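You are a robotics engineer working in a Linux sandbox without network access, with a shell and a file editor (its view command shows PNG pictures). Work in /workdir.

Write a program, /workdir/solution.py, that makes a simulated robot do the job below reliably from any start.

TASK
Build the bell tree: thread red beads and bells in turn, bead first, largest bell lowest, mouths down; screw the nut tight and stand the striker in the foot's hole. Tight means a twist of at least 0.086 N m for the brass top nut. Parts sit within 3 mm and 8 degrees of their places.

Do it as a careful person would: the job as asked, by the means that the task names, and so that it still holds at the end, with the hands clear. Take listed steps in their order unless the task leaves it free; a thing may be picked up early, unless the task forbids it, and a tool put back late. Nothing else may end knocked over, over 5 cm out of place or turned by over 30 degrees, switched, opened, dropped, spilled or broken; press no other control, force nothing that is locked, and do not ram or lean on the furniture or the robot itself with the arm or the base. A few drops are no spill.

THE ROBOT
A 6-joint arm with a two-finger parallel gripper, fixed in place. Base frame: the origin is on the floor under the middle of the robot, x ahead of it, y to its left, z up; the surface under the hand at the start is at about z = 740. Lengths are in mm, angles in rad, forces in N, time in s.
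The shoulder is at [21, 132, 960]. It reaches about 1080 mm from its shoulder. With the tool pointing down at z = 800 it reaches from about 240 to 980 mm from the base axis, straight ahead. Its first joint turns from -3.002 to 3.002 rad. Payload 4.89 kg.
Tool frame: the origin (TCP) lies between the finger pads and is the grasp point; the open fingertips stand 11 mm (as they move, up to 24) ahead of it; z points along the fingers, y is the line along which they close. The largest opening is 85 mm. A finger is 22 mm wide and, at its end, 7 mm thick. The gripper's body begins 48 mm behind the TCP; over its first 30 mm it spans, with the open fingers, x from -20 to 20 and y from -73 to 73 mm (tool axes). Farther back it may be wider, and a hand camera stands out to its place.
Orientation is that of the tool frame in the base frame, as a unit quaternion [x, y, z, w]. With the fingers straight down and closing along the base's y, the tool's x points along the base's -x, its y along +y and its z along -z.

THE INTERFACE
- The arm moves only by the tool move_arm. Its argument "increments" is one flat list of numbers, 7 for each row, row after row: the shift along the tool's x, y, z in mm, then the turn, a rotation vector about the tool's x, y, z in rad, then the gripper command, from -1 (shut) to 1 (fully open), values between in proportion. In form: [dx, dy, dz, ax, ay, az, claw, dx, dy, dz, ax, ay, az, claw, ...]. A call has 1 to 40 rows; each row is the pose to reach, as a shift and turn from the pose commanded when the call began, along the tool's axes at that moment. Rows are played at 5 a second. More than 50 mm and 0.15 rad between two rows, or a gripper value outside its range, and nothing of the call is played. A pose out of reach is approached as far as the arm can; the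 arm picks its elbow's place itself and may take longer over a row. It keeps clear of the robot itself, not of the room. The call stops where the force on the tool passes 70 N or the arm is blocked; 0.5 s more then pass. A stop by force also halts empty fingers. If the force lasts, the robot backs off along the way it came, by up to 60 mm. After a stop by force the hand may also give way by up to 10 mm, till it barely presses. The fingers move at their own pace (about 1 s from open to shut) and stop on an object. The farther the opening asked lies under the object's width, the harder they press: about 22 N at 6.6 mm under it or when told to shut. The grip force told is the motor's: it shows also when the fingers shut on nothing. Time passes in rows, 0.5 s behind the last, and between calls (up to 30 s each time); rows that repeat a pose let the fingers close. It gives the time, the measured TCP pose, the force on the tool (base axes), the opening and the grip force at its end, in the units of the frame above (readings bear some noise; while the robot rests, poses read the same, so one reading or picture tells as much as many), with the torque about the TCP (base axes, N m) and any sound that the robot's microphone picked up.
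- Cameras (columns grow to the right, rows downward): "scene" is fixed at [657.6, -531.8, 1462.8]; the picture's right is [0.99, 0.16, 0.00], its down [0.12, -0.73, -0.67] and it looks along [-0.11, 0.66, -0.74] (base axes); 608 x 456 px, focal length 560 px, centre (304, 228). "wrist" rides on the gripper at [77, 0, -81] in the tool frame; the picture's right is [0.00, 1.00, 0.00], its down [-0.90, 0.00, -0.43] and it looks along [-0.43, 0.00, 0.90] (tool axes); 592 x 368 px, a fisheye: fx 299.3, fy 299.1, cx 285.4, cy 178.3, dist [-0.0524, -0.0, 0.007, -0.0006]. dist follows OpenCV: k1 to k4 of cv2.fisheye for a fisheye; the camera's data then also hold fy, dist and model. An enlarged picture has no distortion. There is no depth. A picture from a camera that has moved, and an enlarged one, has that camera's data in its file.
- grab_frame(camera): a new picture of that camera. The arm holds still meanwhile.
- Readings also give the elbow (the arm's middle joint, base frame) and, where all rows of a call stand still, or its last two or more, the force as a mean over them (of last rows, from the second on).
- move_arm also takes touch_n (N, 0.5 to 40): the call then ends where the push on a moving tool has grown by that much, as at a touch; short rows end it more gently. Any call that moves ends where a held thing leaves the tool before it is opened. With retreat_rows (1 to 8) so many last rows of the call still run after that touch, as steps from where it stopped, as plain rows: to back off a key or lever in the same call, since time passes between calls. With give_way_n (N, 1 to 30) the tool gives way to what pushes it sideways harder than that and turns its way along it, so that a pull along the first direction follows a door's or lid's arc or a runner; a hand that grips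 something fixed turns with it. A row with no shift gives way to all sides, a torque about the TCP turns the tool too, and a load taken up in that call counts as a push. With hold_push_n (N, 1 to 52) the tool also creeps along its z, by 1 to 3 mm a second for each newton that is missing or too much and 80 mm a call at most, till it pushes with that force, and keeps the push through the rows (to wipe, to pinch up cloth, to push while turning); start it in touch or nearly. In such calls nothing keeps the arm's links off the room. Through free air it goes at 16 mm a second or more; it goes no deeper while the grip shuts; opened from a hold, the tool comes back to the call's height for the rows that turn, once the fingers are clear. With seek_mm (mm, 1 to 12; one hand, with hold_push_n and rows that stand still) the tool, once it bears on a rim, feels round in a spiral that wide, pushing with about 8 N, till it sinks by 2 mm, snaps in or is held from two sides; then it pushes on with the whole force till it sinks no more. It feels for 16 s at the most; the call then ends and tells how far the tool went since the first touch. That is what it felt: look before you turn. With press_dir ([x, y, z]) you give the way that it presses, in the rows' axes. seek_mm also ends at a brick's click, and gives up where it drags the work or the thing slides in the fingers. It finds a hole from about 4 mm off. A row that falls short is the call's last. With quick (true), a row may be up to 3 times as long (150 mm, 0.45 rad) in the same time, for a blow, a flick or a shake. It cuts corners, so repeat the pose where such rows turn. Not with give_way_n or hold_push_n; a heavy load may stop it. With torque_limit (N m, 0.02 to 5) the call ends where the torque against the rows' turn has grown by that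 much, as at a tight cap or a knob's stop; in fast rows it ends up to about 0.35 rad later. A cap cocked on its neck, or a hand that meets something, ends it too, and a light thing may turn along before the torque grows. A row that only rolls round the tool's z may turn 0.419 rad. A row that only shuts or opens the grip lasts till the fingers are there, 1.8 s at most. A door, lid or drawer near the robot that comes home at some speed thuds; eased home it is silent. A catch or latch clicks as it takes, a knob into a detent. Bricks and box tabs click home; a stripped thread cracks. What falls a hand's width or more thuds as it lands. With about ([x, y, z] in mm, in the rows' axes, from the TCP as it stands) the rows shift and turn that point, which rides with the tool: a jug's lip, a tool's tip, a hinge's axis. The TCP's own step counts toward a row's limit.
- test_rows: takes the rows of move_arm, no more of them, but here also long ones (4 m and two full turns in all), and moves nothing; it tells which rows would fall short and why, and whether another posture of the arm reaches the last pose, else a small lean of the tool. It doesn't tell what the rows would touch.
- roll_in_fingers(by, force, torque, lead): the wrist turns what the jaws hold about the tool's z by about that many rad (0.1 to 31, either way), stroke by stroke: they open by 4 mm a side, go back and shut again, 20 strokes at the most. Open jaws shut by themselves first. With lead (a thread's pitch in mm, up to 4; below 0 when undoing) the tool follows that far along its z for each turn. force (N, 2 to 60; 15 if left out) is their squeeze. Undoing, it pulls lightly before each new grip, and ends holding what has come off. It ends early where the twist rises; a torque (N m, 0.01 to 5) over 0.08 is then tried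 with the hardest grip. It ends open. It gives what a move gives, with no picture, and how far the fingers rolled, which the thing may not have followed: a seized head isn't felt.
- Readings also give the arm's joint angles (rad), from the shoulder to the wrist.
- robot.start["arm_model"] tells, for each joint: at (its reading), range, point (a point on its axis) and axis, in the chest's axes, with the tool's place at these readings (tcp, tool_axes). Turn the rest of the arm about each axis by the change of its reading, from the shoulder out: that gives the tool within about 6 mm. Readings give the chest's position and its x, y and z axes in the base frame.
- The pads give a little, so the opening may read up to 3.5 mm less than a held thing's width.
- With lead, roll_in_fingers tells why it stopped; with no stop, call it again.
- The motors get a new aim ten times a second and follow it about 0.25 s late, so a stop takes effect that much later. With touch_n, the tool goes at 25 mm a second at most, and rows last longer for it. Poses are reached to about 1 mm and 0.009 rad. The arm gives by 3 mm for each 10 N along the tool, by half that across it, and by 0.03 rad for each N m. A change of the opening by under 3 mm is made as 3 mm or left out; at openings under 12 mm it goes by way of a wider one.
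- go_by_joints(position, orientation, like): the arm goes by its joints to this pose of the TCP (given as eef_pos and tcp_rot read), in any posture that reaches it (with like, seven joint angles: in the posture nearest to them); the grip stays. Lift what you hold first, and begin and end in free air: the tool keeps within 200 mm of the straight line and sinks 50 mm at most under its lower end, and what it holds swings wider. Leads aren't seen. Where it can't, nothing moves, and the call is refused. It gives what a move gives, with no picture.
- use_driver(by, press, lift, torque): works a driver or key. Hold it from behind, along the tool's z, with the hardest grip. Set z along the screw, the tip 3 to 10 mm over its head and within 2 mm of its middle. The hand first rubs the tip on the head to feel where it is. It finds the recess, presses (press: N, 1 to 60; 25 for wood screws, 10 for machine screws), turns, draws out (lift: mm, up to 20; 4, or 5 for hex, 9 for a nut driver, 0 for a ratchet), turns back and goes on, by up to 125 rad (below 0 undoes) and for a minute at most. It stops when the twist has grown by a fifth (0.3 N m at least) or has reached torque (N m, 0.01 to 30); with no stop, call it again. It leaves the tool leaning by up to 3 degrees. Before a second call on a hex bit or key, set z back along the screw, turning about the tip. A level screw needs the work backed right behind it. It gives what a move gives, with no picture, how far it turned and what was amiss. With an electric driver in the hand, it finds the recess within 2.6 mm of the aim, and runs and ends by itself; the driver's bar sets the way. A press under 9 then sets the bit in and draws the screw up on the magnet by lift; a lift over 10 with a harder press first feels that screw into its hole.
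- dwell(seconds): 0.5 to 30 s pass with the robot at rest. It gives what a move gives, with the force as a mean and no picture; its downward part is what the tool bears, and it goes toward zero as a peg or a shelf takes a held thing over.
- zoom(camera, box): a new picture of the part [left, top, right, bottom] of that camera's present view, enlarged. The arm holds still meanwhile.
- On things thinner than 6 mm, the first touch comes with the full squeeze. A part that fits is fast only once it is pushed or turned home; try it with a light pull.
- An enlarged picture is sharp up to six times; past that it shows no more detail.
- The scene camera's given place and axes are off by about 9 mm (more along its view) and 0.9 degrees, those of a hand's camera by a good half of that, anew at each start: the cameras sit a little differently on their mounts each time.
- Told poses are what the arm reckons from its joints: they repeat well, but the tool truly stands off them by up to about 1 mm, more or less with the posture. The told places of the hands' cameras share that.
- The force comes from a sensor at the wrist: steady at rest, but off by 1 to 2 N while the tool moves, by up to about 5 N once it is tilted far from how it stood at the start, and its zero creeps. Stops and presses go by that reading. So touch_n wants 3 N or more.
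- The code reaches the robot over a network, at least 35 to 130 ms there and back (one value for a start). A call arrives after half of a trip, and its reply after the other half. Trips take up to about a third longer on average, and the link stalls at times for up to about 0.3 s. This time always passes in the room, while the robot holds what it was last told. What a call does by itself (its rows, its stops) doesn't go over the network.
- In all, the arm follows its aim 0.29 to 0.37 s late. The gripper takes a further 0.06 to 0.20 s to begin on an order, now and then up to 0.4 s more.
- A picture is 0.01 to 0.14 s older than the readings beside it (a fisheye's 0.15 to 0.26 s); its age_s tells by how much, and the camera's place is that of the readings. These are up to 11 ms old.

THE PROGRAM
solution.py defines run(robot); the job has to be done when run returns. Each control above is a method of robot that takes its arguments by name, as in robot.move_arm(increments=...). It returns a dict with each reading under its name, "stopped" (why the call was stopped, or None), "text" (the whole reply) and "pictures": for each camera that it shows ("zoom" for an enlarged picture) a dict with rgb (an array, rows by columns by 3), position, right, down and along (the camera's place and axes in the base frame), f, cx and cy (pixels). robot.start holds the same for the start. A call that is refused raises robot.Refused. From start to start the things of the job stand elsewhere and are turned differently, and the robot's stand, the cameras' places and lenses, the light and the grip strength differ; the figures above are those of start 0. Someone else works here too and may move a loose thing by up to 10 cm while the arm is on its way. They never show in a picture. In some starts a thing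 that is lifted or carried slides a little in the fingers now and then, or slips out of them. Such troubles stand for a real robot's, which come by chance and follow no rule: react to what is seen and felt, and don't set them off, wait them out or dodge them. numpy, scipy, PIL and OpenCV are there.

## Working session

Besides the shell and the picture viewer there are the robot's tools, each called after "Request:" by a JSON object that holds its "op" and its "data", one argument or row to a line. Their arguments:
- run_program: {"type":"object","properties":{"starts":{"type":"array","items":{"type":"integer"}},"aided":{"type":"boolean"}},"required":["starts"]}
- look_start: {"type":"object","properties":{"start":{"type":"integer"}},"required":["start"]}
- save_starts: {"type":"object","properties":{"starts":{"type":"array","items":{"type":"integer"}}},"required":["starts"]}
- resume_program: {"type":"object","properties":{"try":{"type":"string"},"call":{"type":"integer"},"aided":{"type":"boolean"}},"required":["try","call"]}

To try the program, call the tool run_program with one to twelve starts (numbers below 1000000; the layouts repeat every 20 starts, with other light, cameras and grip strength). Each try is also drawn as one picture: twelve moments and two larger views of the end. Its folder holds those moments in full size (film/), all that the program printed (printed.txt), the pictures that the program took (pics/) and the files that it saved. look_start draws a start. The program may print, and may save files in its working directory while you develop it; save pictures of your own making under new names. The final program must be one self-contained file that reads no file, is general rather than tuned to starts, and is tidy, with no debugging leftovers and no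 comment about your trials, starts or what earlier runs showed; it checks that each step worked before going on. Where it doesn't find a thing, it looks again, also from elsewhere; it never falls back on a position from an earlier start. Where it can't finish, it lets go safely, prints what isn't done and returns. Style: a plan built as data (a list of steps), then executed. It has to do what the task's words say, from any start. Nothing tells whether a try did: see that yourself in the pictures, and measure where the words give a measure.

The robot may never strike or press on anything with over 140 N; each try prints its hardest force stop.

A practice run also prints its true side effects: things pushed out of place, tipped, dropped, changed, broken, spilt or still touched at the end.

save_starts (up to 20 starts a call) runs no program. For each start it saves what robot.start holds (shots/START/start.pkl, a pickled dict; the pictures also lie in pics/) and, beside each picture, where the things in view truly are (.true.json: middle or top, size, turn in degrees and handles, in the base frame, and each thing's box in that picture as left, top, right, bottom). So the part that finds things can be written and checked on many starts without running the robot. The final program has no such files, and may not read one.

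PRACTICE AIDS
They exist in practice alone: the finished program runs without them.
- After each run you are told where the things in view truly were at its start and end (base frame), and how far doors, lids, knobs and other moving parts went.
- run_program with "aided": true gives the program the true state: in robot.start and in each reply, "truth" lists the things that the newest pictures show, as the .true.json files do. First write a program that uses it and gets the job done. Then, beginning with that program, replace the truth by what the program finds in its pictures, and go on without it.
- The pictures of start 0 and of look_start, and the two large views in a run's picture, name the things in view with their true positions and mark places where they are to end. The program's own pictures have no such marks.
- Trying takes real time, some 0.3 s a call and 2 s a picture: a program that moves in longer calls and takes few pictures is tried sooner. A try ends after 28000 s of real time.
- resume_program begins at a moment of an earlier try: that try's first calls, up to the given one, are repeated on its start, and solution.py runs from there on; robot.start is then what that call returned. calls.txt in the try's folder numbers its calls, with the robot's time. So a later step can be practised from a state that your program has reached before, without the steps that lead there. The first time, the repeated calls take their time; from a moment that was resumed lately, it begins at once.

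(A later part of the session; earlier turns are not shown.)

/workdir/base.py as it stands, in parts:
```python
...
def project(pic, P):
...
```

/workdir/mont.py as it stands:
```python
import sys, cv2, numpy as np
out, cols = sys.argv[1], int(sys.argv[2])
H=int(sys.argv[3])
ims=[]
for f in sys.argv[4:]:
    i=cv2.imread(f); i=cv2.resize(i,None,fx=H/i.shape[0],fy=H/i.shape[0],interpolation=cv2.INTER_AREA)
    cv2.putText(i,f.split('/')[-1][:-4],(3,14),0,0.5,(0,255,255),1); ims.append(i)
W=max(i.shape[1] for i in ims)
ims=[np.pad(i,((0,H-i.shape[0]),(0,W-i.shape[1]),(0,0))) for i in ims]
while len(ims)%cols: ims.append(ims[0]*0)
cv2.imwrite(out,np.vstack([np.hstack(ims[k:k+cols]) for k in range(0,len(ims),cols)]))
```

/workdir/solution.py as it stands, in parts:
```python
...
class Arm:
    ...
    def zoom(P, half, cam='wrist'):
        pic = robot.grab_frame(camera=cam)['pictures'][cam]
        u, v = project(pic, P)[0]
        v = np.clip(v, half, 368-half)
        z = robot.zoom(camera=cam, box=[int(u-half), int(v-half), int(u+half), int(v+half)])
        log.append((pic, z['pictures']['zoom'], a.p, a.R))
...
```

View /workdir/m.png

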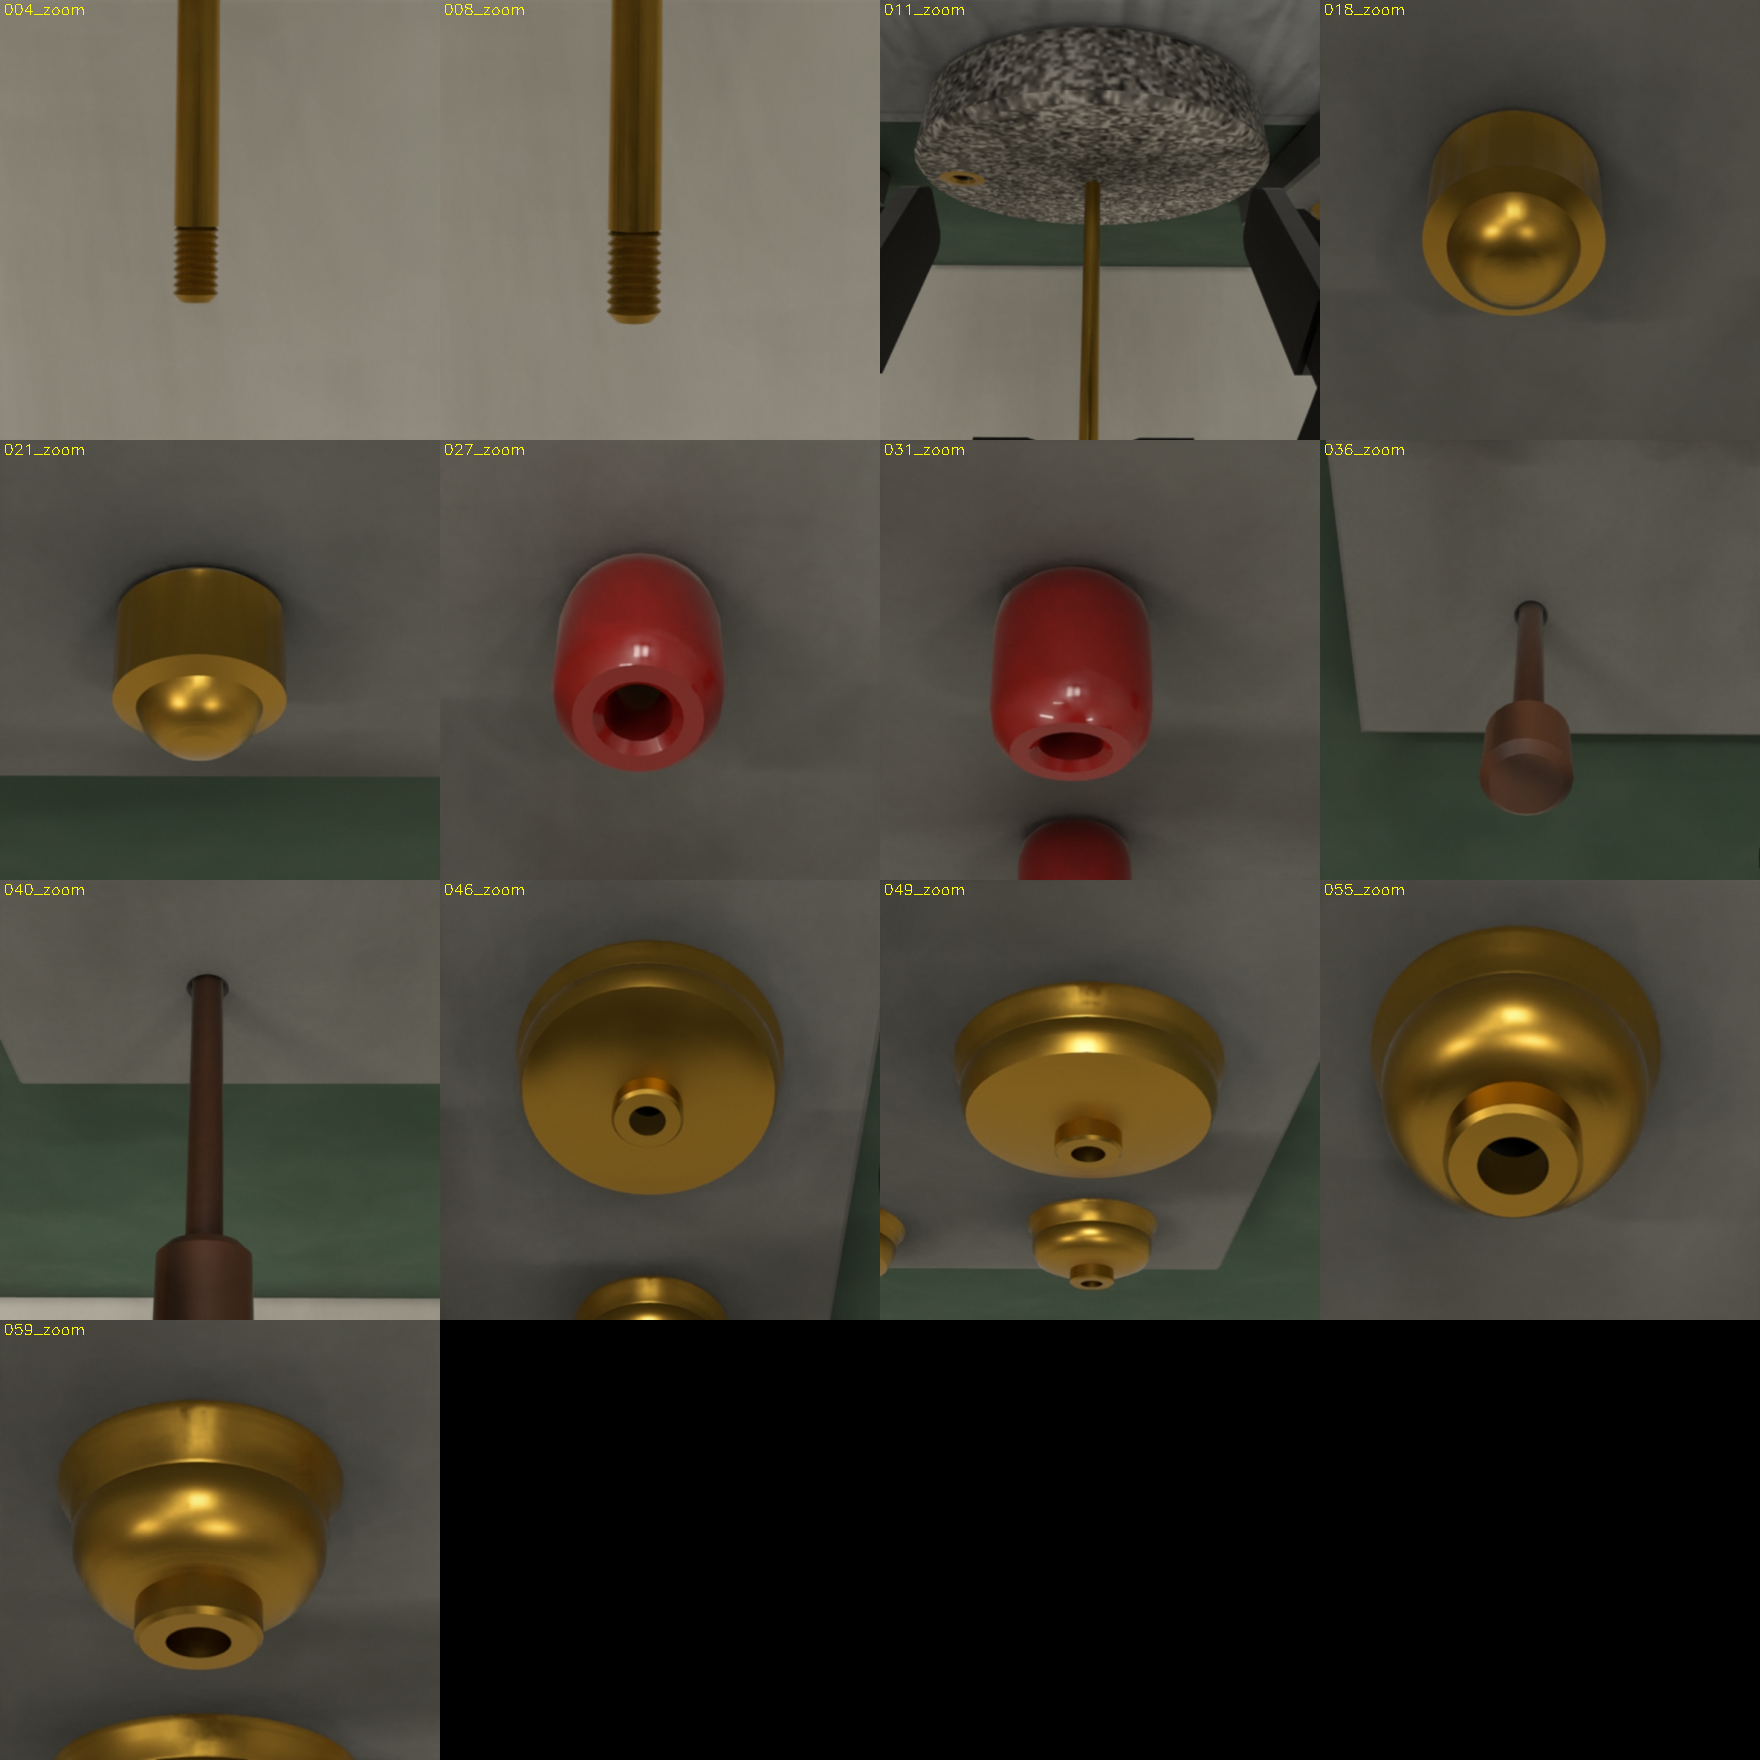

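```bash
cd /workdir; ls runs/004_start0; cat > meas.py <<'E'
import pickle, numpy as np, cv2
from base import *
L=pickle.load(open('runs/004_start0/log.pkl','rb'))
def ray(pic,u,v):
    d=pic['along']+pic['right']*(u-pic['cx'])/pic['f']+pic['down']*(v-pic['cy'])/pic['f']
    return d/np.linalg.norm(d)
# side-view rectification on the vertical plane through the part's axis
C=[(744,72,925),(744,72,925),(744,72,770),(766,-95,767),(766,-95,767),(633,-205,768),(633,-205,768),(766,-185,791),(766,-185,791),(708,300,768),(708,300,768),(708,210,768),(708,210,768)]
for i,(pic,z,p,R) in enumerate(L):
    d=np.array(C[i])-z['position']
    print(i,z['rgb'].shape,z['f'],z['cx'],z['cy'],'px/mm',round(z['f']/(d@z['along']),2),'elev',round(np.degrees(np.arcsin(-d[2]/np.linalg.norm(d))),1),project(z,C[i]).round(1), 'cam in tool',(R.T@(z['position']-p)).round(2),(R.T@z['along']).round(4))
E
python3 meas.py
```

```text
calls.txt
film
film.png
log.pkl
pics
printed.txt
solution.py
0 (592, 592, 3) 1591.1 292.1 -142.4 px/mm 10.24 elev -1.9 [[297.7 280.7]] cam in tool [ 77.36  -0.66 -80.03] [-0.4309  0.0022  0.9023]
1 (592, 592, 3) 1534.4 297.9 -216.0 px/mm 12.29 elev -4.9 [[301.3 276.5]] cam in tool [ 77.11  -0.4  -80.52] [-4.315e-01  8.000e-04  9.022e-01]
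2 (592, 592, 3) 579.4 296.9 135.1 px/mm 3.53 elev 18.3 [[296.9 255.5]] cam in tool [ 7.677e+01 -1.000e-02 -8.078e+01] [-0.4316 -0.001   0.902 ]
3 (592, 592, 3) 1673.5 273.9 7.5 px/mm 12.76 elev 55.1 [[296.6 283.8]] cam in tool [ 76.1   -0.54 -80.7 ] [-0.4303  0.0016  0.9027]
4 (592, 592, 3) 1722.6 298.2 381.8 px/mm 12.26 elev 32.3 [[302.1 305.5]] cam in tool [ 77.22  -0.79 -79.89] [-0.4329  0.0026  0.9014]
5 (592, 592, 3) 1667.0 286.3 -15.5 px/mm 12.83 elev 54.5 [[299.5 282.5]] cam in tool [ 7.652e+01  2.000e-02 -8.030e+01] [-4.315e-01  6.000e-04  9.021e-01]
6 (592, 592, 3) 1724.9 285.9 363.8 px/mm 12.24 elev 32.2 [[297.9 302.7]] cam in tool [ 77.04  -1.01 -80.14] [-4.307e-01  8.000e-04  9.026e-01]
7 (592, 592, 3) 909.2 290.2 272.3 px/mm 5.42 elev 63.1 [[295.9 294.9]] cam in tool [ 76.16  -0.27 -80.45] [-4.320e-01  4.000e-04  9.019e-01]
8 (592, 592, 3) 907.2 290.0 325.1 px/mm 6.54 elev 31.1 [[295.1 302.6]] cam in tool [ 77.22  -0.59 -80.23] [-4.299e-01  4.000e-04  9.028e-01]
9 (592, 592, 3) 863.0 304.3 126.4 px/mm 6.64 elev 54.9 [[298.6 273.2]] cam in tool [ 76.26  -0.41 -80.55] [-4.318e-01  6.000e-04  9.020e-01]
10 (592, 592, 3) 904.7 293.7 335.6 px/mm 6.46 elev 31.8 [[296.8 304.3]] cam in tool [ 77.07  -0.29 -80.35] [-4.309e-01 -1.000e-04  9.024e-01]
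11 (592, 592, 3) 1675.7 292.3 1.3 px/mm 12.88 elev 54.9 [[297.1 284.6]] cam in tool [ 76.47  -0.58 -80.65] [-4.328e-01  4.000e-04  9.015e-01]
12 (592, 592, 3) 1720.3 292.3 375.8 px/mm 12.29 elev 32.2 [[301.5 306.3]] cam in tool [ 76.03  -0.21 -80.29] [-4.294e-01 -8.000e-04  9.032e-01]
```

```bash
cd /workdir; cat > base.py <<'E'
import numpy as np, cv2, pickle, time
from scipy.spatial.transform import Rotation as Rot

def tool_R(yaw, tilt=0.0):
    return (Rot.from_euler('z', yaw) * Rot.from_quat([0,1,0,0]) * Rot.from_euler('y', tilt)).as_matrix()
def claw_of(w): return float(np.clip(w/85*2-1,-1,1))
class Arm:
    def __init__(s, robot):
        s.r = robot; s.last = robot.start; s.claw = claw_of(s.last['width']); s.cp, s.cR = s.p, s.R
    @property
    def p(s): return np.array(s.last['eef_pos'], float)
    @property
    def R(s): return Rot.from_quat(s.last['tcp_rot']).as_matrix()
    def show(s, tag):
        l=s.last
        extra=[x for x in l['text'].split('\n') if x.split(':')[0] not in ('t','eef_pos','tcp_rot','contact_force','moment','width','finger_force','joint angles','elbow','chest position','chest axes') and not x.startswith('joints allow')]
        print(tag, l.get('t'), 'cmd',np.round(s.cp,1), 'err', np.round(s.p-s.cp,1), 'rot', np.round(Rot.from_matrix(s.R@s.cR.T).as_rotvec()*1000).astype(int), 'F',l['contact_force'],'M',l['moment'], 'w',l['width'],l['finger_force'], extra)
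    def go(s, p=None, R=None, w=None, step=40., astep=0.13, hold=0, **kw):
        p0, R0 = s.cp, s.cR
        p = p0 if p is None else np.array(p, float); R = R0 if R is None else R
        if w is not None: s.claw = claw_of(w)
        d = R0.T @ (p - p0); a = Rot.from_matrix(R0.T @ R).as_rotvec()
        n = max(1, int(np.ceil(max(np.linalg.norm(d)/step, np.linalg.norm(a)/astep))))
        rows = [[*(d*k/n), *(a*k/n), s.claw] for k in range(1, n+1)]
        rows += [rows[-1]]*hold
        s.last = s.r.move_arm(increments=[float(x) for r in rows for x in r], **kw)
        s.cp, s.cR = p, R
        s.show('go')
        if s.last['stopped'] or 'hold_push_n' in kw: s.cp, s.cR = s.p, s.R
        return s.last
    def dwell(s,t):
        s.last=s.r.dwell(seconds=t); s.show('dwell')

def project(pic, P):
    P = np.atleast_2d(P) - pic['position']
    x, y, z = P @ pic['right'], P @ pic['down'], P @ pic['along']
    if pic.get('model') == 'fisheye':
        r = np.hypot(x, y); th = np.arctan2(r, z); k = pic['dist']
        td = th*(1 + k[0]*th**2 + k[1]*th**4 + k[2]*th**6 + k[3]*th**8)
        sc = td/np.maximum(r, 1e-9)
        return np.c_[pic['cx'] + pic['f']*x*sc, pic['cy'] + pic['fy']*y*sc]
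    return np.c_[pic['cx'] + pic['f']*x/z, pic['cy'] + pic['f']*y/z]
E
cat base.py > solution.py; cat >> solution.py <<'E'

def run(robot):
    a = Arm(robot)
    T = robot.start['truth']
    pos = {t['name']: np.array(t['centre']) for t in T}
    def snap(box=[205,190,365,350]):
        g = robot.grab_frame(camera='wrist'); pic=g['pictures']['wrist']
        print('  grab', g['text'][:200], pic['position'], 'cam in tool',(a.R.T@(pic['position']-a.p)).round(2))
        robot.zoom(camera='wrist', box=box)
    st = pos['bell tree stand']
    for n,w,z in [('red spacer bead',18,785),('largest chime bell',58,781)]:
        P=pos[n]
        a.go([P[0],P[1],1000],tool_R(0),w=min(85,w+24)); a.dwell(0.5); a.dwell(0.5); a.dwell(1)
        a.go([P[0],P[1],z+30]); a.dwell(0.5);a.dwell(0.5)
        a.go([P[0],P[1],z],step=15,touch_n=8); a.dwell(0.5)
        snap()
        a.go(w=w-8,hold=3); a.dwell(.5)
        snap()
        a.go([P[0],P[1],z+20],step=10)
        a.go([P[0],P[1],1000])
        a.go([st[0],st[1],937+(z-758)+8]); a.dwell(1)
        snap()
        a.go(a.cp+[0.5,0,0]); a.dwell(0.5)
        a.go(a.cp+[0,0.5,0]); a.dwell(0.5)
        a.go(a.cp+[-0.5,-0.5,0]); a.dwell(0.5)
        a.go([st[0],st[1],937+(z-778)-10],step=3,touch_n=4)
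        snap()
        if a.last['stopped']:
            a.go(hold=2,hold_push_n=6,seek_mm=3)
            snap()
        a.go([a.cp[0],a.cp[1],937-40],step=5,touch_n=5)
        snap()
        a.go(w=min(85,w+15),hold=3); a.dwell(1)
        a.go([a.cp[0],a.cp[1],1000])
        snap([185,80,385,280])
E
```

```text
(no output)
```

Request:
{"op": "run_program", "data": {
  "starts": [0],
  "aided": true
}}

```text
start 0: the program ran to its end; ended at 85 s after 76 calls; force stops 0; side effects: none; picture: runs/005_start0/film.png
truly, at the start (base frame, mm): bell tree stand middle [744.0, 72.0, 838.0], turned -94.0 degrees; red spacer bead middle [698.0, -75.0, 768.0], turned -90.0 degrees; largest chime bell middle [708.0, 300.0, 768.0], turned -90.0 degrees; red spacer bead middle [698.0, -140.0, 768.0], turned -90.0 degrees; large chime bell middle [796.0, 210.0, 768.0], turned -90.0 degrees; red spacer bead middle [698.0, -205.0, 768.0], turned -90.0 degrees; broad chime bell middle [620.0, 210.0, 768.0], turned -90.0 degrees; red spacer bead middle [633.0, -75.0, 768.0], turned -90.0 degrees; narrow chime bell middle [796.0, 300.0, 768.0], turned -90.0 degrees; red spacer bead middle [633.0, -140.0, 768.0], turned -90.0 degrees; little chime bell middle [620.0, 300.0, 768.0], turned -90.0 degrees; red spacer bead middle [633.0, -205.0, 768.0], turned -90.0 degrees; smallest chime bell middle [708.0, 210.0, 768.0], turned -90.0 degrees; wooden striker middle [766.0, -185.0, 791.0], turned -90.0 degrees; brass top nut middle [766.0, -95.0, 767.0], turned -90.0 degrees; bell board middle [708.0, 255.0, 749.0], turned -90.0 degrees
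truly, at the end (base frame, mm): bell tree stand middle [744.0, 72.0, 838.0], turned -94.0 degrees; red spacer bead middle [698.0, -75.0, 768.0], turned -90.0 degrees; largest chime bell middle [687.0, 283.0, 768.0], turned -90.0 degrees; red spacer bead middle [698.0, -140.0, 768.0], turned -90.0 degrees; large chime bell middle [796.0, 210.0, 768.0], turned -90.0 degrees; red spacer bead middle [698.0, -205.0, 768.0], turned -90.0 degrees; broad chime bell middle [620.0, 210.0, 768.0], turned -90.0 degrees; red spacer bead middle [633.0, -75.0, 768.0], turned -90.0 degrees; narrow chime bell middle [796.0, 300.0, 768.0], turned -90.0 degrees; red spacer bead middle [633.0, -140.0, 768.0], turned -90.0 degrees; little chime bell middle [620.0, 300.0, 768.0], turned -90.0 degrees; red spacer bead middle [745.0, 71.0, 776.0], turned -89.0 degrees; smallest chime bell middle [708.0, 210.0, 768.0], turned -90.0 degrees; wooden striker middle [766.0, -185.0, 791.0], turned -90.0 degrees; brass top nut middle [766.0, -95.0, 767.0], turned -90.0 degrees; bell board middle [708.0, 255.0, 749.0], turned -90.0 degrees
 300. 781.] err [ 2.1 -2.8 10.8] rot [-28   0  -2] F [-1.4, -7.4, 20.3] M [-0.71, 0.21, 0.04] w 54.0 7.6 ['mean force: [-1.45, -7.54, 20.15]']
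  grab taken [633.9 299.5 872.4] cam in tool [ 76.2   -0.11 -80.63]
go 62.7 cmd [708. 300. 801.] err [0.  0.3 0.1] rot [-4  2 -2] F [0.2, 0.0, -0.9] M [0.0, 0.01, 0.0] w 50.4 0.1 []
go 64.4 cmd [ 708.  300. 1000.] err [-0.1  0.4  1.4] rot [-4  0 -2] F [0.2, 0.3, -0.5] M [-0.04, 0.04, -0.01] w 50.4 0.0 []
go 66.2 cmd [744.  72. 968.] err [-0.1 -0.5  0.5] rot [ 4  4 -2] F [-0.4, -0.1, -0.1] M [0.0, -0.05, 0.0] w 50.4 0.1 []
dwell 67.8 cmd [744.  72. 968.] err [0.  0.  0.5] rot [ 0  2 -2] F [0.0, 0.6, -0.2] M [-0.08, 0.01, 0.0] w 50.4 0.1 ['mean force: [-0.09, 0.26, -0.35]']
  grab taken [ 667.6   71.7 1049.3] cam in tool [ 76.56  -0.45 -80.65]
go 68.9 cmd [744.5  72.  968. ] err [0.4 0.1 0.7] rot [ 0  2 -2] F [-0.3, 0.5, -0.3] M [-0.06, -0.05, 0.0] w 50.4 0.2 []
dwell 70.0 cmd [744.5  72.  968. ] err [0.3 0.1 0.7] rot [ 0  2 -2] F [0.0, 0.2, -0.3] M [-0.03, -0.01, 0.0] w 50.4 0.1 ['mean force: [-0.2, 0.34, -0.21]']
go 70.9 cmd [744.5  72.5 968. ] err [ 0.3 -0.4  0.7] rot [ 0  2 -2] F [0.0, 0.7, -0.3] M [-0.1, -0.01, 0.0] w 50.4 0.1 []
dwell 71.9 cmd [744.5  72.5 968. ] err [ 0.3 -0.4  0.7] rot [ 0  2 -2] F [-0.2, 0.6, -0.1] M [-0.08, -0.03, -0.01] w 50.4 0.1 ['mean force: [-0.2, 0.33, -0.22]']
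go 72.8 cmd [744.  72. 968.] err [-0.4 -0.1  0.9] rot [ 0  2 -2] F [-0.1, 0.3, 0.3] M [-0.03, -0.01, 0.0] w 50.4 0.0 []
dwell 73.9 cmd [744.  72. 968.] err [-0.3  0.   0.8] rot [ 0  2 -2] F [-0.3, 0.4, 0.1] M [-0.04, -0.03, -0.01] w 50.4 0.1 ['mean force: [-0.27, 0.44, -0.01]']
go 77.2 cmd [744.  72. 930.] err [-0.2  0.1  0.7] rot [ 0  2 -2] F [0.3, 0.1, -0.1] M [0.0, 0.04, 0.01] w 50.4 0.1 []
  grab taken [ 667.9   71.8 1011.4] cam in tool [ 76.06  -0.45 -80.55]
go 79.5 cmd [744.  72. 897.] err [0.  0.4 0.3] rot [ 0  4 -2] F [-0.1, 0.0, -0.3] M [0.01, -0.01, 0.01] w 50.4 0.1 []
  grab taken [667.8  71.8 978. ] cam in tool [ 76.52  -0.75 -80.39]
go 81.5 cmd [744.  72. 897.] err [0.  0.4 0.4] rot [ 0  2 -2] F [0.1, 0.0, 0.0] M [0.01, 0.02, 0.02] w 73.2 0.1 ['mean force: [0.1, 0.01, -0.23]']
dwell 83.1 cmd [744.  72. 897.] err [0.  0.4 0.5] rot [ 0  2 -2] F [0.3, 0.1, -0.1] M [-0.01, 0.04, 0.01] w 73.2 0.0 ['mean force: [0.07, 0.03, -0.21]']
go 84.4 cmd [ 744.   72. 1000.] err [-0.3  0.6  0. ] rot [ 0  2 -2] F [0.1, 0.0, -0.8] M [0.01, 0.02, 0.0] w 73.2 0.1 []
  grab taken [ 667.6   72.  1080.8] cam in tool [ 76.26  -0.75 -80.65]
```

```bash
cd /workdir; head -52 runs/005_start0/printed.txt | cut -c1-260; python3 mont.py m.png 4 400 runs/005_start0/pics/*zoom.png
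```

```text
go 3.4 cmd [ 633. -205. 1000.] err [-0.4 -0.5 -0.1] rot [2 0 0] F [0.0, 0.2, -0.4] M [-0.01, 0.0, 0.0] w 41.7 0.1 []
dwell 4.5 cmd [ 633. -205. 1000.] err [-0.4 -0.3 -0.1] rot [ 0 -2  0] F [-0.1, 0.4, -0.1] M [-0.05, -0.02, 0.0] w 41.7 0.0 ['mean force: [0.0, 0.21, -0.28]']
dwell 5.6 cmd [ 633. -205. 1000.] err [-0.4 -0.3 -0.1] rot [ 0 -2  0] F [-0.1, 0.3, 0.1] M [-0.04, -0.01, 0.0] w 41.7 0.0 ['mean force: [0.02, 0.23, -0.31]']
dwell 7.2 cmd [ 633. -205. 1000.] err [-0.4 -0.4 -0.1] rot [ 0 -2  0] F [0.0, 0.0, -0.2] M [0.0, 0.0, 0.0] w 41.7 0.1 ['mean force: [-0.01, 0.17, -0.31]']
go 8.8 cmd [ 633. -205.  815.] err [-0.5  0.2  0.1] rot [0 0 0] F [-0.2, 0.0, -1.0] M [0.0, -0.04, 0.01] w 41.7 0.1 []
dwell 9.9 cmd [ 633. -205.  815.] err [-0.7  0.3  0.3] rot [ 0 -2  0] F [-0.1, 0.1, -0.9] M [-0.01, -0.02, 0.01] w 41.7 0.0 ['mean force: [-0.35, 0.26, -0.47]']
dwell 11.0 cmd [ 633. -205.  815.] err [-0.7  0.3  0.3] rot [ 0 -2  0] F [-0.4, 0.6, -0.2] M [-0.07, -0.06, 0.02] w 41.7 0.0 ['mean force: [-0.36, 0.26, -0.48]']
go 12.9 cmd [ 633. -205.  785.] err [0.  0.8 0. ] rot [ 0 -2  0] F [-0.1, 0.0, 0.2] M [0.0, -0.02, 0.01] w 41.7 0.1 []
dwell 14.0 cmd [ 633. -205.  785.] err [0.  0.7 0.2] rot [ 0 -2  0] F [-0.1, 0.0, 0.6] M [0.0, -0.01, 0.01] w 41.7 0.1 ['mean force: [0.13, -0.1, 0.38]']
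  grab taken [ 556.7 -205.   865.6] cam in tool [ 76.14  -0.7  -80.55]
go 16.3 cmd [ 633. -205.  785.] err [0.  0.7 0.2] rot [ 0 -2  0] F [0.2, -0.2, 0.9] M [0.04, 0.03, 0.01] w 18.0 16.5 ['mean force: [0.14, -0.11, 0.44]']
dwell 17.4 cmd [ 633. -205.  785.] err [0.  0.7 0.2] rot [ 0 -2  0] F [-0.3, -0.2, 0.3] M [0.03, -0.02, 0.01] w 18.0 16.8 ['mean force: [0.12, -0.15, 0.5]']
  grab taken [ 556.7 -205.   865.7] cam in tool [ 76.14  -0.7  -80.65]
go 18.6 cmd [ 633. -205.  805.] err [ 0.   0.3 -0.3] rot [0 0 0] F [0.3, 0.0, -0.3] M [0.01, 0.05, 0.0] w 18.0 15.9 []
go 20.3 cmd [ 633. -205. 1000.] err [-0.8  0.5  0.4] rot [0 0 0] F [-0.1, -0.2, -0.2] M [0.05, -0.01, 0.0] w 18.0 16.8 []
go 23.4 cmd [744.  72. 972.] err [-0.3 -0.7  0.4] rot [ 0 -2  0] F [0.2, -0.2, -0.6] M [0.04, 0.01, 0.0] w 18.0 16.5 []
dwell 25.0 cmd [744.  72. 972.] err [-0.4 -0.7  0.4] rot [ 0 -2  0] F [0.2, 0.1, -0.2] M [0.0, 0.01, 0.0] w 18.0 16.7 ['mean force: [0.15, 0.09, -0.29]']
  grab taken [ 667.4   70.9 1053. ] cam in tool [ 76.04  -0.4  -80.75]
go 26.2 cmd [744.5  72.  972. ] err [ 0.1 -0.6  0.2] rot [ 0 -2  0] F [0.2, 0.1, -0.3] M [-0.01, 0.02, -0.01] w 18.0 17.1 []
dwell 27.3 cmd [744.5  72.  972. ] err [ 0.  -0.6  0.3] rot [ 0 -2  0] F [-0.3, -0.3, -0.4] M [0.05, -0.05, -0.01] w 18.0 16.5 ['mean force: [-0.35, -0.18, -0.23]']
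go 28.2 cmd [744.5  72.5 972. ] err [ 0.  -1.1  0.3] rot [ 0 -2  0] F [-0.3, 0.0, 0.0] M [0.01, -0.05, 0.0] w 18.0 16.5 []
dwell 29.2 cmd [744.5  72.5 972. ] err [ 0.  -1.1  0.3] rot [ 0 -2  0] F [-0.3, 0.0, -0.3] M [0.01, -0.04, 0.0] w 18.0 16.2 ['mean force: [-0.39, -0.17, -0.25]']
go 30.9 cmd [744.  72. 972.] err [-0.3 -0.7  0.4] rot [ 0 -2  0] F [-0.2, 0.1, -0.7] M [-0.01, -0.03, 0.0] w 18.0 16.4 []
dwell 32.0 cmd [744.  72. 972.] err [-0.3 -0.7  0.4] rot [ 0 -2  0] F [-0.3, 0.2, -0.6] M [-0.03, -0.04, 0.0] w 18.0 16.2 ['mean force: [-0.23, -0.1, -0.45]']
go 35.3 cmd [744.  72. 934.] err [-0.2 -0.1  0.2] rot [ 0 -2  0] F [0.2, -0.2, 0.5] M [0.04, 0.03, 0.02] w 18.0 16.9 []
  grab taken [ 667.5   71.2 1014.7] cam in tool [ 76.14  -0.7  -80.65]
go 37.8 cmd [744.  72. 897.] err [-0.1  0.  -0.2] rot [ 0 -2  0] F [0.2, -0.3, -0.1] M [0.05, 0.04, 0.0] w 18.0 16.0 []
  grab taken [667.6  71.4 977.4] cam in tool [ 76.14  -0.6  -80.75]
go 39.9 cmd [744.  72. 897.] err [-0.1  0.   0. ] rot [ 0 -2  0] F [0.4, 0.3, 0.0] M [-0.03, 0.05, 0.01] w 33.3 0.1 ['mean force: [0.38, 0.21, 0.2]', 'heard: thud']
dwell 41.4 cmd [744.  72. 897.] err [-0.1  0.   0. ] rot [ 0 -2  0] F [0.4, 0.0, 0.2] M [0.0, 0.06, 0.01] w 33.3 0.0 ['mean force: [0.36, 0.21, 0.16]']
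go 42.7 cmd [ 744.   72. 1000.] err [-0.5 -0.1 -0.1] rot [ 0 -2  0] F [-0.6, -0.6, -0.7] M [0.08, -0.08, -0.01] w 33.3 0.0 []
  grab taken [ 667.    71.7 1080.4] cam in tool [ 76.34  -0.2  -80.65]
go 45.6 cmd [ 708.  300. 1000.] err [ 0.1 -0.6 -0.2] rot [2 0 0] F [0.1, 0.1, -0.3] M [0.0, 0.0, 0.01] w 81.9 0.0 []
dwell 46.7 cmd [ 708.  300. 1000.] err [ 0.  -0.6 -0.2] rot [2 0 0] F [0.1, -0.4, -0.2] M [0.07, 0.02, 0.01] w 81.9 0.0 ['mean force: [0.1, -0.26, -0.32]']
dwell 47.8 cmd [ 708.  300. 1000.] err [ 0.  -0.6 -0.2] rot [2 0 0] F [0.2, 0.0, -0.1] M [0.0, 0.03, 0.0] w 81.9 0.1 ['mean force: [0.14, -0.25, -0.34]']
dwell 49.4 cmd [ 708.  300. 1000.] err [ 0.  -0.6 -0.2] rot [2 0 0] F [0.3, -0.4, -0.1] M [0.06, 0.04, 0.0] w 81.9 0.1 ['mean force: [0.13, -0.27, -0.31]']
go 51.9 cmd [708. 300. 811.] err [-0.2  0.2  0.2] rot [2 0 0] F [0.1, 0.4, 0.0] M [-0.05, 0.02, 0.01] w 81.9 0.1 []
dwell 53.0 cmd [708. 300. 811.] err [-0.1  0.2  0.2] rot [2 0 0] F [0.0, 0.1, -0.1] M [-0.01, 0.0, 0.01] w 81.9 0.0 ['mean force: [-0.08, 0.1, -0.08]']
dwell 54.1 cmd [708. 300. 811.] err [-0.1  0.2  0.2] rot [2 0 0] F [0.0, -0.2, -0.3] M [0.04, 0.0, 0.0] w 81.9 0.0 ['mean force: [-0.13, 0.11, -0.07]']
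go 56.0 cmd [708. 300. 781.] err [ 0.4 -0.3  3. ] rot [-6  0 -2] F [-2.2, -1.1, 5.9] M [-0.22, -0.04, -0.05] w 83.7 2.6 []
dwell 57.0 cmd [708. 300. 781.] err [ 0.4 -0.3  2.9] rot [-6  0 -2] F [-1.5, -0.9, 5.7] M [-0.24, 0.02, -0.03] w 83.7 2.6 ['mean force: [-1.74, -1.02, 5.74]']
  grab taken [632.  300.1 864.2] cam in tool [ 76.4   -0.23 -80.3 ]
go 60.3 cmd [708. 300. 781.] err [ 2.1 -2.9 10.8] rot [-28   0  -2] F [-1.5, -7.6, 20.4] M [-0.73, 0.2, 0.04] w 54.0 7.8 ['mean force: [-1.41, -6.66, 18.0]']
dwell 61.4 cmd [708. 300. 781.] err [ 2.1 -2.8 10.8] rot [-28   0  -2] F [-1.4, -7.4, 20.3] M [-0.71, 0.21, 0.04] w 54.0 7.6 ['mean force: [-1.45, -7.54, 20.15]']
  grab taken [633.9 299.5 872.4] cam in tool [ 76.2   -0.11 -80.63]
go 62.7 cmd [708. 300. 801.] err [0.  0.3 0.1] rot [-4  2 -2] F [0.2, 0.0, -0.9] M [0.0, 0.01, 0.0] w 50.4 0.1 []
go 64.4 cmd [ 708.  300. 1000.] err [-0.1  0.4  1.4] rot [-4  0 -2] F [0.2, 0.3, -0.5] M [-0.04, 0.04, -0.01] w 50.4 0.0 []
go 66.2 cmd [744.  72. 968.] err [-0.1 -0.5  0.5] rot [ 4  4 -2] F [-0.4, -0.1, -0.1] M [0.0, -0.05, 0.0] w 50.4 0.1 []
dwell 67.8 cmd [744.  72. 968.] err [0.  0.  0.5] rot [ 0  2 -2] F [0.0, 0.6, -0.2] M [-0.08, 0.01, 0.0] w 50.4 0.1 ['mean force: [-0.09, 0.26, -0.35]']
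  grab taken [ 667.6   71.7 1049.3] cam in tool [ 76.56  -0.45 -80.65]
go 68.9 cmd [744.5  72.  968. ] err [0.4 0.1 0.7] rot [ 0  2 -2] F [-0.3, 0.5, -0.3] M [-0.06, -0.05, 0.0] w 50.4 0.2 []
dwell 70.0 cmd [744.5  72.  968. ] err [0.3 0.1 0.7] rot [ 0  2 -2] F [0.0, 0.2, -0.3] M [-0.03, -0.01, 0.0] w 50.4 0.1 ['mean force: [-0.2, 0.34, -0.21]']
```

View /workdir/m.png

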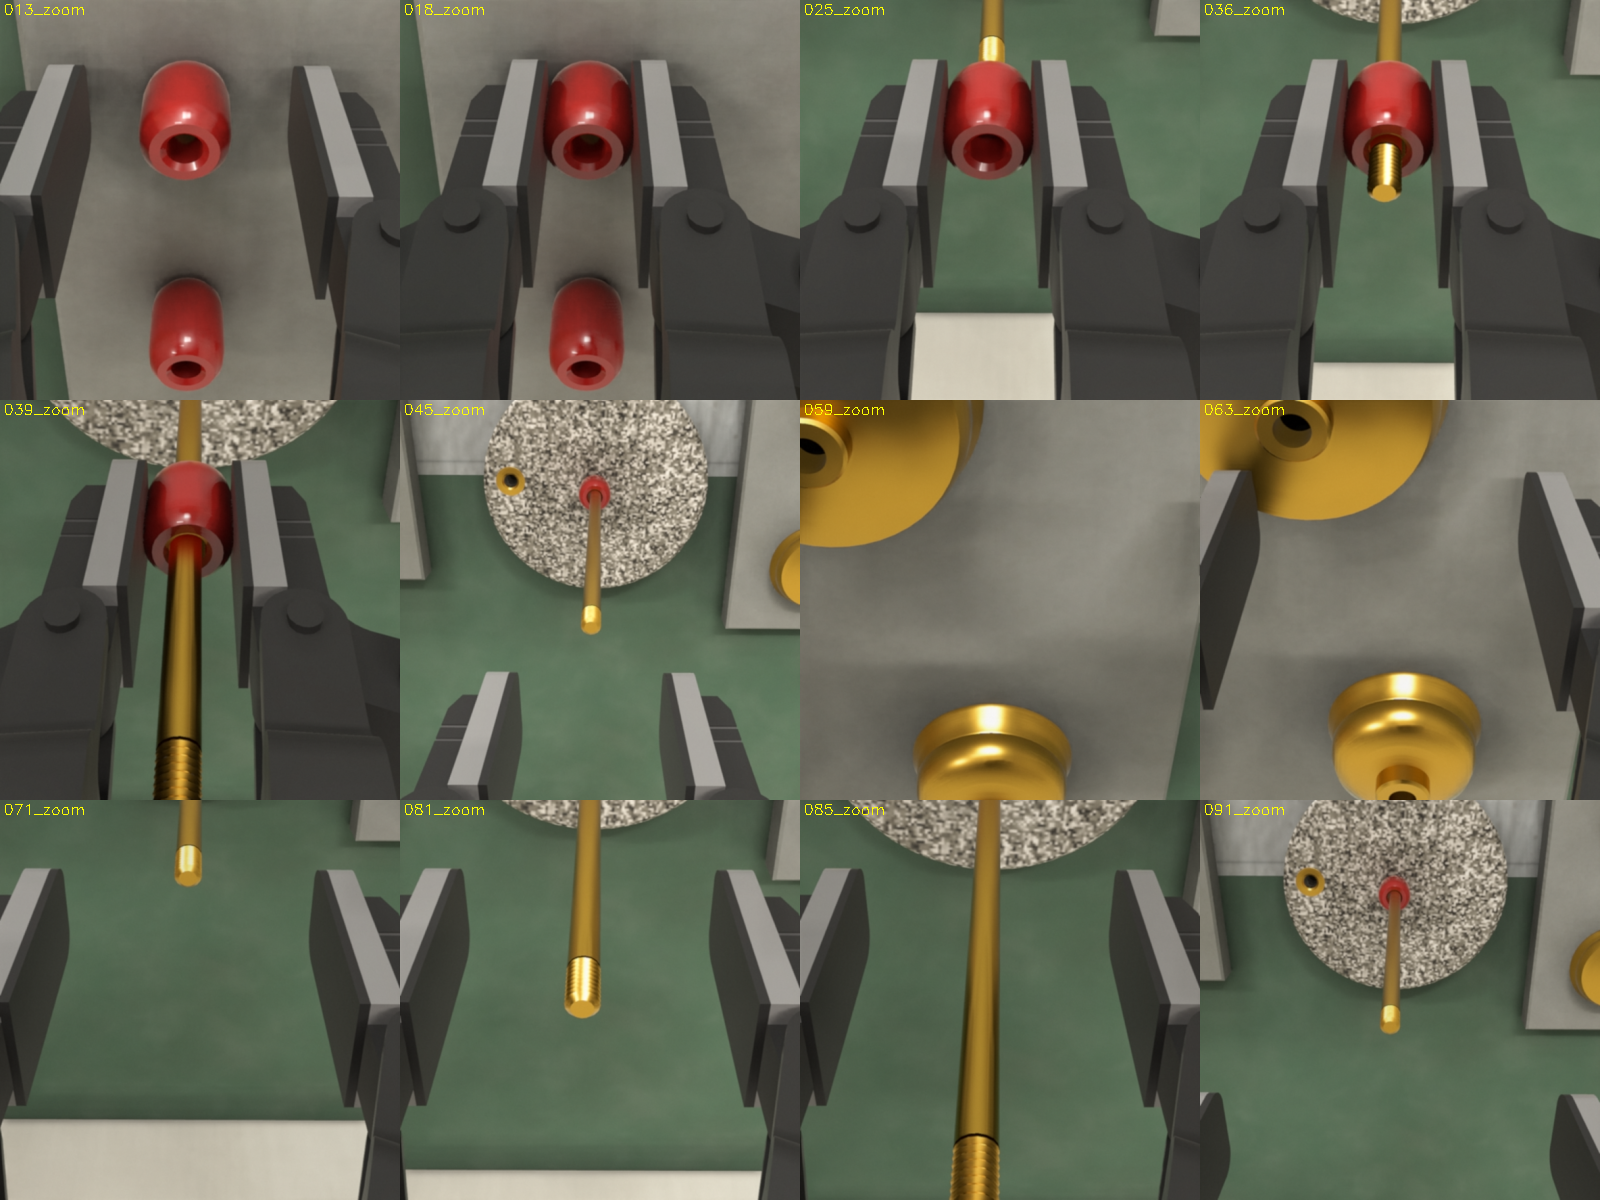

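```bash
cd /workdir; cat base.py > solution.py; cat >> solution.py <<'E'

def tip(w):
    s = w/2/57-0.108
    return 11+57*(np.sqrt(1-s*s)-0.771)
def run(robot):
    a = Arm(robot)
    T = robot.start['truth']
    beads=[np.array(t['centre']) for t in T if t['name']=='red spacer bead']
    bells=sorted([t for t in T if 'chime' in t['name']],key=lambda t:-t['size'][0])
    pos = {t['name']: np.array(t['centre']) for t in T}
    def snap(box=[205,150,365,310]):
        robot.zoom(camera='wrist', box=box)
    def fresh(n,P):
        g = robot.grab_frame(camera='wrist')
        c=[np.array(t['centre']) for t in g['truth'] if t['name']==n]
        return min(c,key=lambda q:np.linalg.norm(q-P)) if c else P
    st = pos['bell tree stand']
    seq=[]
    for b,l in zip(beads,bells):
        seq+=[('red spacer bead',b,18),(l['name'],np.array(l['centre']),l['size'][0])]
    seq+=[('brass top nut',pos['brass top nut'],19)]
    for n,P,w in seq:
        print('=====',n)
        a.go([P[0],P[1],985],tool_R(0),w=min(85,w+20))
        a.go([P[0],P[1],830])
        P=fresh(n,P)
        z=760+tip(w)
        a.go([P[0],P[1],810])
        a.go([P[0],P[1],z],step=15,touch_n=8)
        a.go(w=0,hold=3)
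        snap()
        a.go([P[0],P[1],z+20],step=10)
        a.go([P[0],P[1],985])
        a.go([st[0],st[1],985])
        st=fresh('bell tree stand',st)
        a.go([st[0],st[1],937+(z-758)+5])
        snap()
        if 'nut' in n: break
        a.go([st[0],st[1],937+(z-778)-10],step=3,touch_n=4)
        if a.last['stopped']:
            snap()
            a.go(hold=2,hold_push_n=6,seek_mm=3)
            snap()
        a.go([a.cp[0],a.cp[1],937-44],step=5,touch_n=5)
        a.go(w=min(85,w+15),hold=3)
        a.go([a.cp[0],a.cp[1],985])
        print([ (t['name'],t['centre'],t['tilt']) for t in robot.grab_frame(camera='scene')['truth'] if t['name']==n])
    a.go([st[0],st[1],937+(z-758)-8],step=2,touch_n=4)
    snap()
    for k in range(3):
        a.last=robot.roll_in_fingers(by=31,force=15,torque=0.12,lead=1.0); a.show('roll'); print(a.last['text'])
        snap()
        print([t for t in robot.grab_frame(camera='scene')['truth'] if t['name']==n])
E
```

```text
(no output)
```

Request:
{"op": "run_program", "data": {
  "starts": [0],
  "aided": true
}}

```text
start 0: the program ran to its end; ended at 478 s after 249 calls; force stops 0; side effects: none; picture: runs/006_start0/film.png
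truly, at the start (base frame, mm): bell tree stand middle [744.0, 72.0, 838.0], turned -94.0 degrees; red spacer bead middle [698.0, -75.0, 768.0], turned -90.0 degrees; largest chime bell middle [708.0, 300.0, 768.0], turned -90.0 degrees; red spacer bead middle [698.0, -140.0, 768.0], turned -90.0 degrees; large chime bell middle [796.0, 210.0, 768.0], turned -90.0 degrees; red spacer bead middle [698.0, -205.0, 768.0], turned -90.0 degrees; broad chime bell middle [620.0, 210.0, 768.0], turned -90.0 degrees; red spacer bead middle [633.0, -75.0, 768.0], turned -90.0 degrees; narrow chime bell middle [796.0, 300.0, 768.0], turned -90.0 degrees; red spacer bead middle [633.0, -140.0, 768.0], turned -90.0 degrees; little chime bell middle [620.0, 300.0, 768.0], turned -90.0 degrees; red spacer bead middle [633.0, -205.0, 768.0], turned -90.0 degrees; smallest chime bell middle [708.0, 210.0, 768.0], turned -90.0 degrees; wooden striker middle [766.0, -185.0, 791.0], turned -90.0 degrees; brass top nut middle [766.0, -95.0, 767.0], turned -90.0 degrees; bell board middle [708.0, 255.0, 749.0], turned -90.0 degrees
truly, at the end (base frame, mm): bell tree stand middle [744.0, 71.0, 838.0], turned -94.0 degrees; largest chime bell middle [744.0, 72.0, 783.0], turned -90.0 degrees; large chime bell middle [744.0, 72.0, 810.0], turned -90.0 degrees; broad chime bell middle [745.0, 72.0, 837.0], turned -90.0 degrees; narrow chime bell middle [745.0, 72.0, 863.0], turned -90.0 degrees; red spacer bead middle [744.0, 72.0, 883.0], turned -90.0 degrees; little chime bell middle [646.0, 214.0, 768.0], turned -90.0 degrees; smallest chime bell middle [745.0, 71.0, 910.0], turned -90.0 degrees; wooden striker middle [766.0, -185.0, 791.0], turned -90.0 degrees; brass top nut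 middle [744.0, 71.0, 936.0], turned -90.0 degrees; bell board middle [708.0, 255.0, 749.0], turned -90.0 degrees; bead board middle [698.0, -140.0, 752.0], turned -90.0 degrees
s line, as far along as the tool got"]
roll 385.5 cmd [743.7  71.6 958.8] err [ 0.3 -0.4 -3.2] rot [   15   -10 -2800] F [-0.5, 0.1, -0.7] M [-0.01, -0.06, 0.01] w 29.1 0.0 ['mean force: [-0.51, 0.02, -0.71]', 'fingers rolled: 18.5', 'strokes: 7']
t: 385.5
eef_pos: [744.0, 71.2, 955.6]
tcp_rot: [0.986, 0.168, 0.003, 0.003]
contact_force: [-0.5, 0.1, -0.7]
mean force: [-0.51, 0.02, -0.71]
moment: [-0.01, -0.06, 0.01]
width: 29.1
finger_force: 0.0
joint angles: [-0.091, 0.503, 0.0, 1.421, 1.932, 1.574, 2.714]
elbow: [265.1, -11.9, 1331.8]
chest position: [-0.0, -0.2, 960.0]
chest axes: [[1.0, 0.0, 0.0], [0.0, 1.0, 0.0], [0.0, 0.0, 1.0]]
fingers rolled: 18.5
strokes: 7
[{'name': 'brass top nut', 'centre': [744.0, 71.0, 939.0], 'size': [19.0, 19.0, 18.0], 'yaw': -70.0, 'tilt': 0, 'foot_top_z': [931.0, 948.0]}]
roll 445.4 cmd [743.7  71.6 958.8] err [ 0.4  0.1 -5.8] rot [   -2   -22 -2800] F [-0.7, 0.1, -0.4] M [0.0, -0.08, 0.01] w 29.1 0.0 ['mean force: [-0.59, 0.08, -0.45]', 'fingers rolled: 15.708', 'strokes: 6']
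t: 445.4
eef_pos: [744.1, 71.7, 953.0]
tcp_rot: [0.986, 0.168, -0.003, 0.007]
contact_force: [-0.7, 0.1, -0.4]
mean force: [-0.59, 0.08, -0.45]
moment: [0.0, -0.08, 0.01]
width: 29.1
finger_force: 0.0
joint angles: [-0.087, 0.511, 0.0, 1.412, 1.923, 1.585, 2.717]
elbow: [268.1, -11.1, 1331.0]
chest position: [-0.0, -0.2, 960.0]
chest axes: [[1.0, 0.0, 0.0], [0.0, 1.0, 0.0], [0.0, 0.0, 1.0]]
fingers rolled: 15.708
strokes: 6
[{'name': 'brass top nut', 'centre': [744.0, 71.0, 937.0], 'size': [19.0, 19.0, 18.0], 'yaw': 112.0, 'tilt': 0, 'foot_top_z': [928.0, 946.0]}]
roll 478.2 cmd [743.7  71.6 958.8] err [ 0.8  0.1 -6. ] rot [  -7   -4 -344] F [-0.1, -0.1, -0.8] M [0.0, -0.02, -0.01] w 29.7 0.0 ['mean force: [-0.2, -0.31, -0.68]', 'fingers rolled: 3.56', 'strokes: 4', 'stopped: the twist at the wrist rose to the torque asked for']
t: 478.2
eef_pos: [744.5, 71.7, 952.8]
tcp_rot: [0.173, 0.985, -0.005, 0.004]
contact_force: [-0.1, -0.1, -0.8]
mean force: [-0.2, -0.31, -0.68]
moment: [0.0, -0.02, -0.01]
width: 29.7
finger_force: 0.0
joint angles: [-0.087, 0.508, 0.0, 1.419, 1.934, 1.581, 0.258]
elbow: [267.0, -11.1, 1331.1]
chest position: [-0.0, -0.2, 960.0]
chest axes: [[1.0, 0.0, 0.0], [0.0, 1.0, 0.0], [0.0, 0.0, 1.0]]
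fingers rolled: 3.56
strokes: 4
stopped: the twist at the wrist rose to the torque asked for
[{'name': 'brass top nut', 'centre': [744.0, 71.0, 936.0], 'size': [19.0, 19.0, 18.0], 'yaw': -90.0, 'tilt': 0, 'foot_top_z': [927.0, 945.0]}]
```

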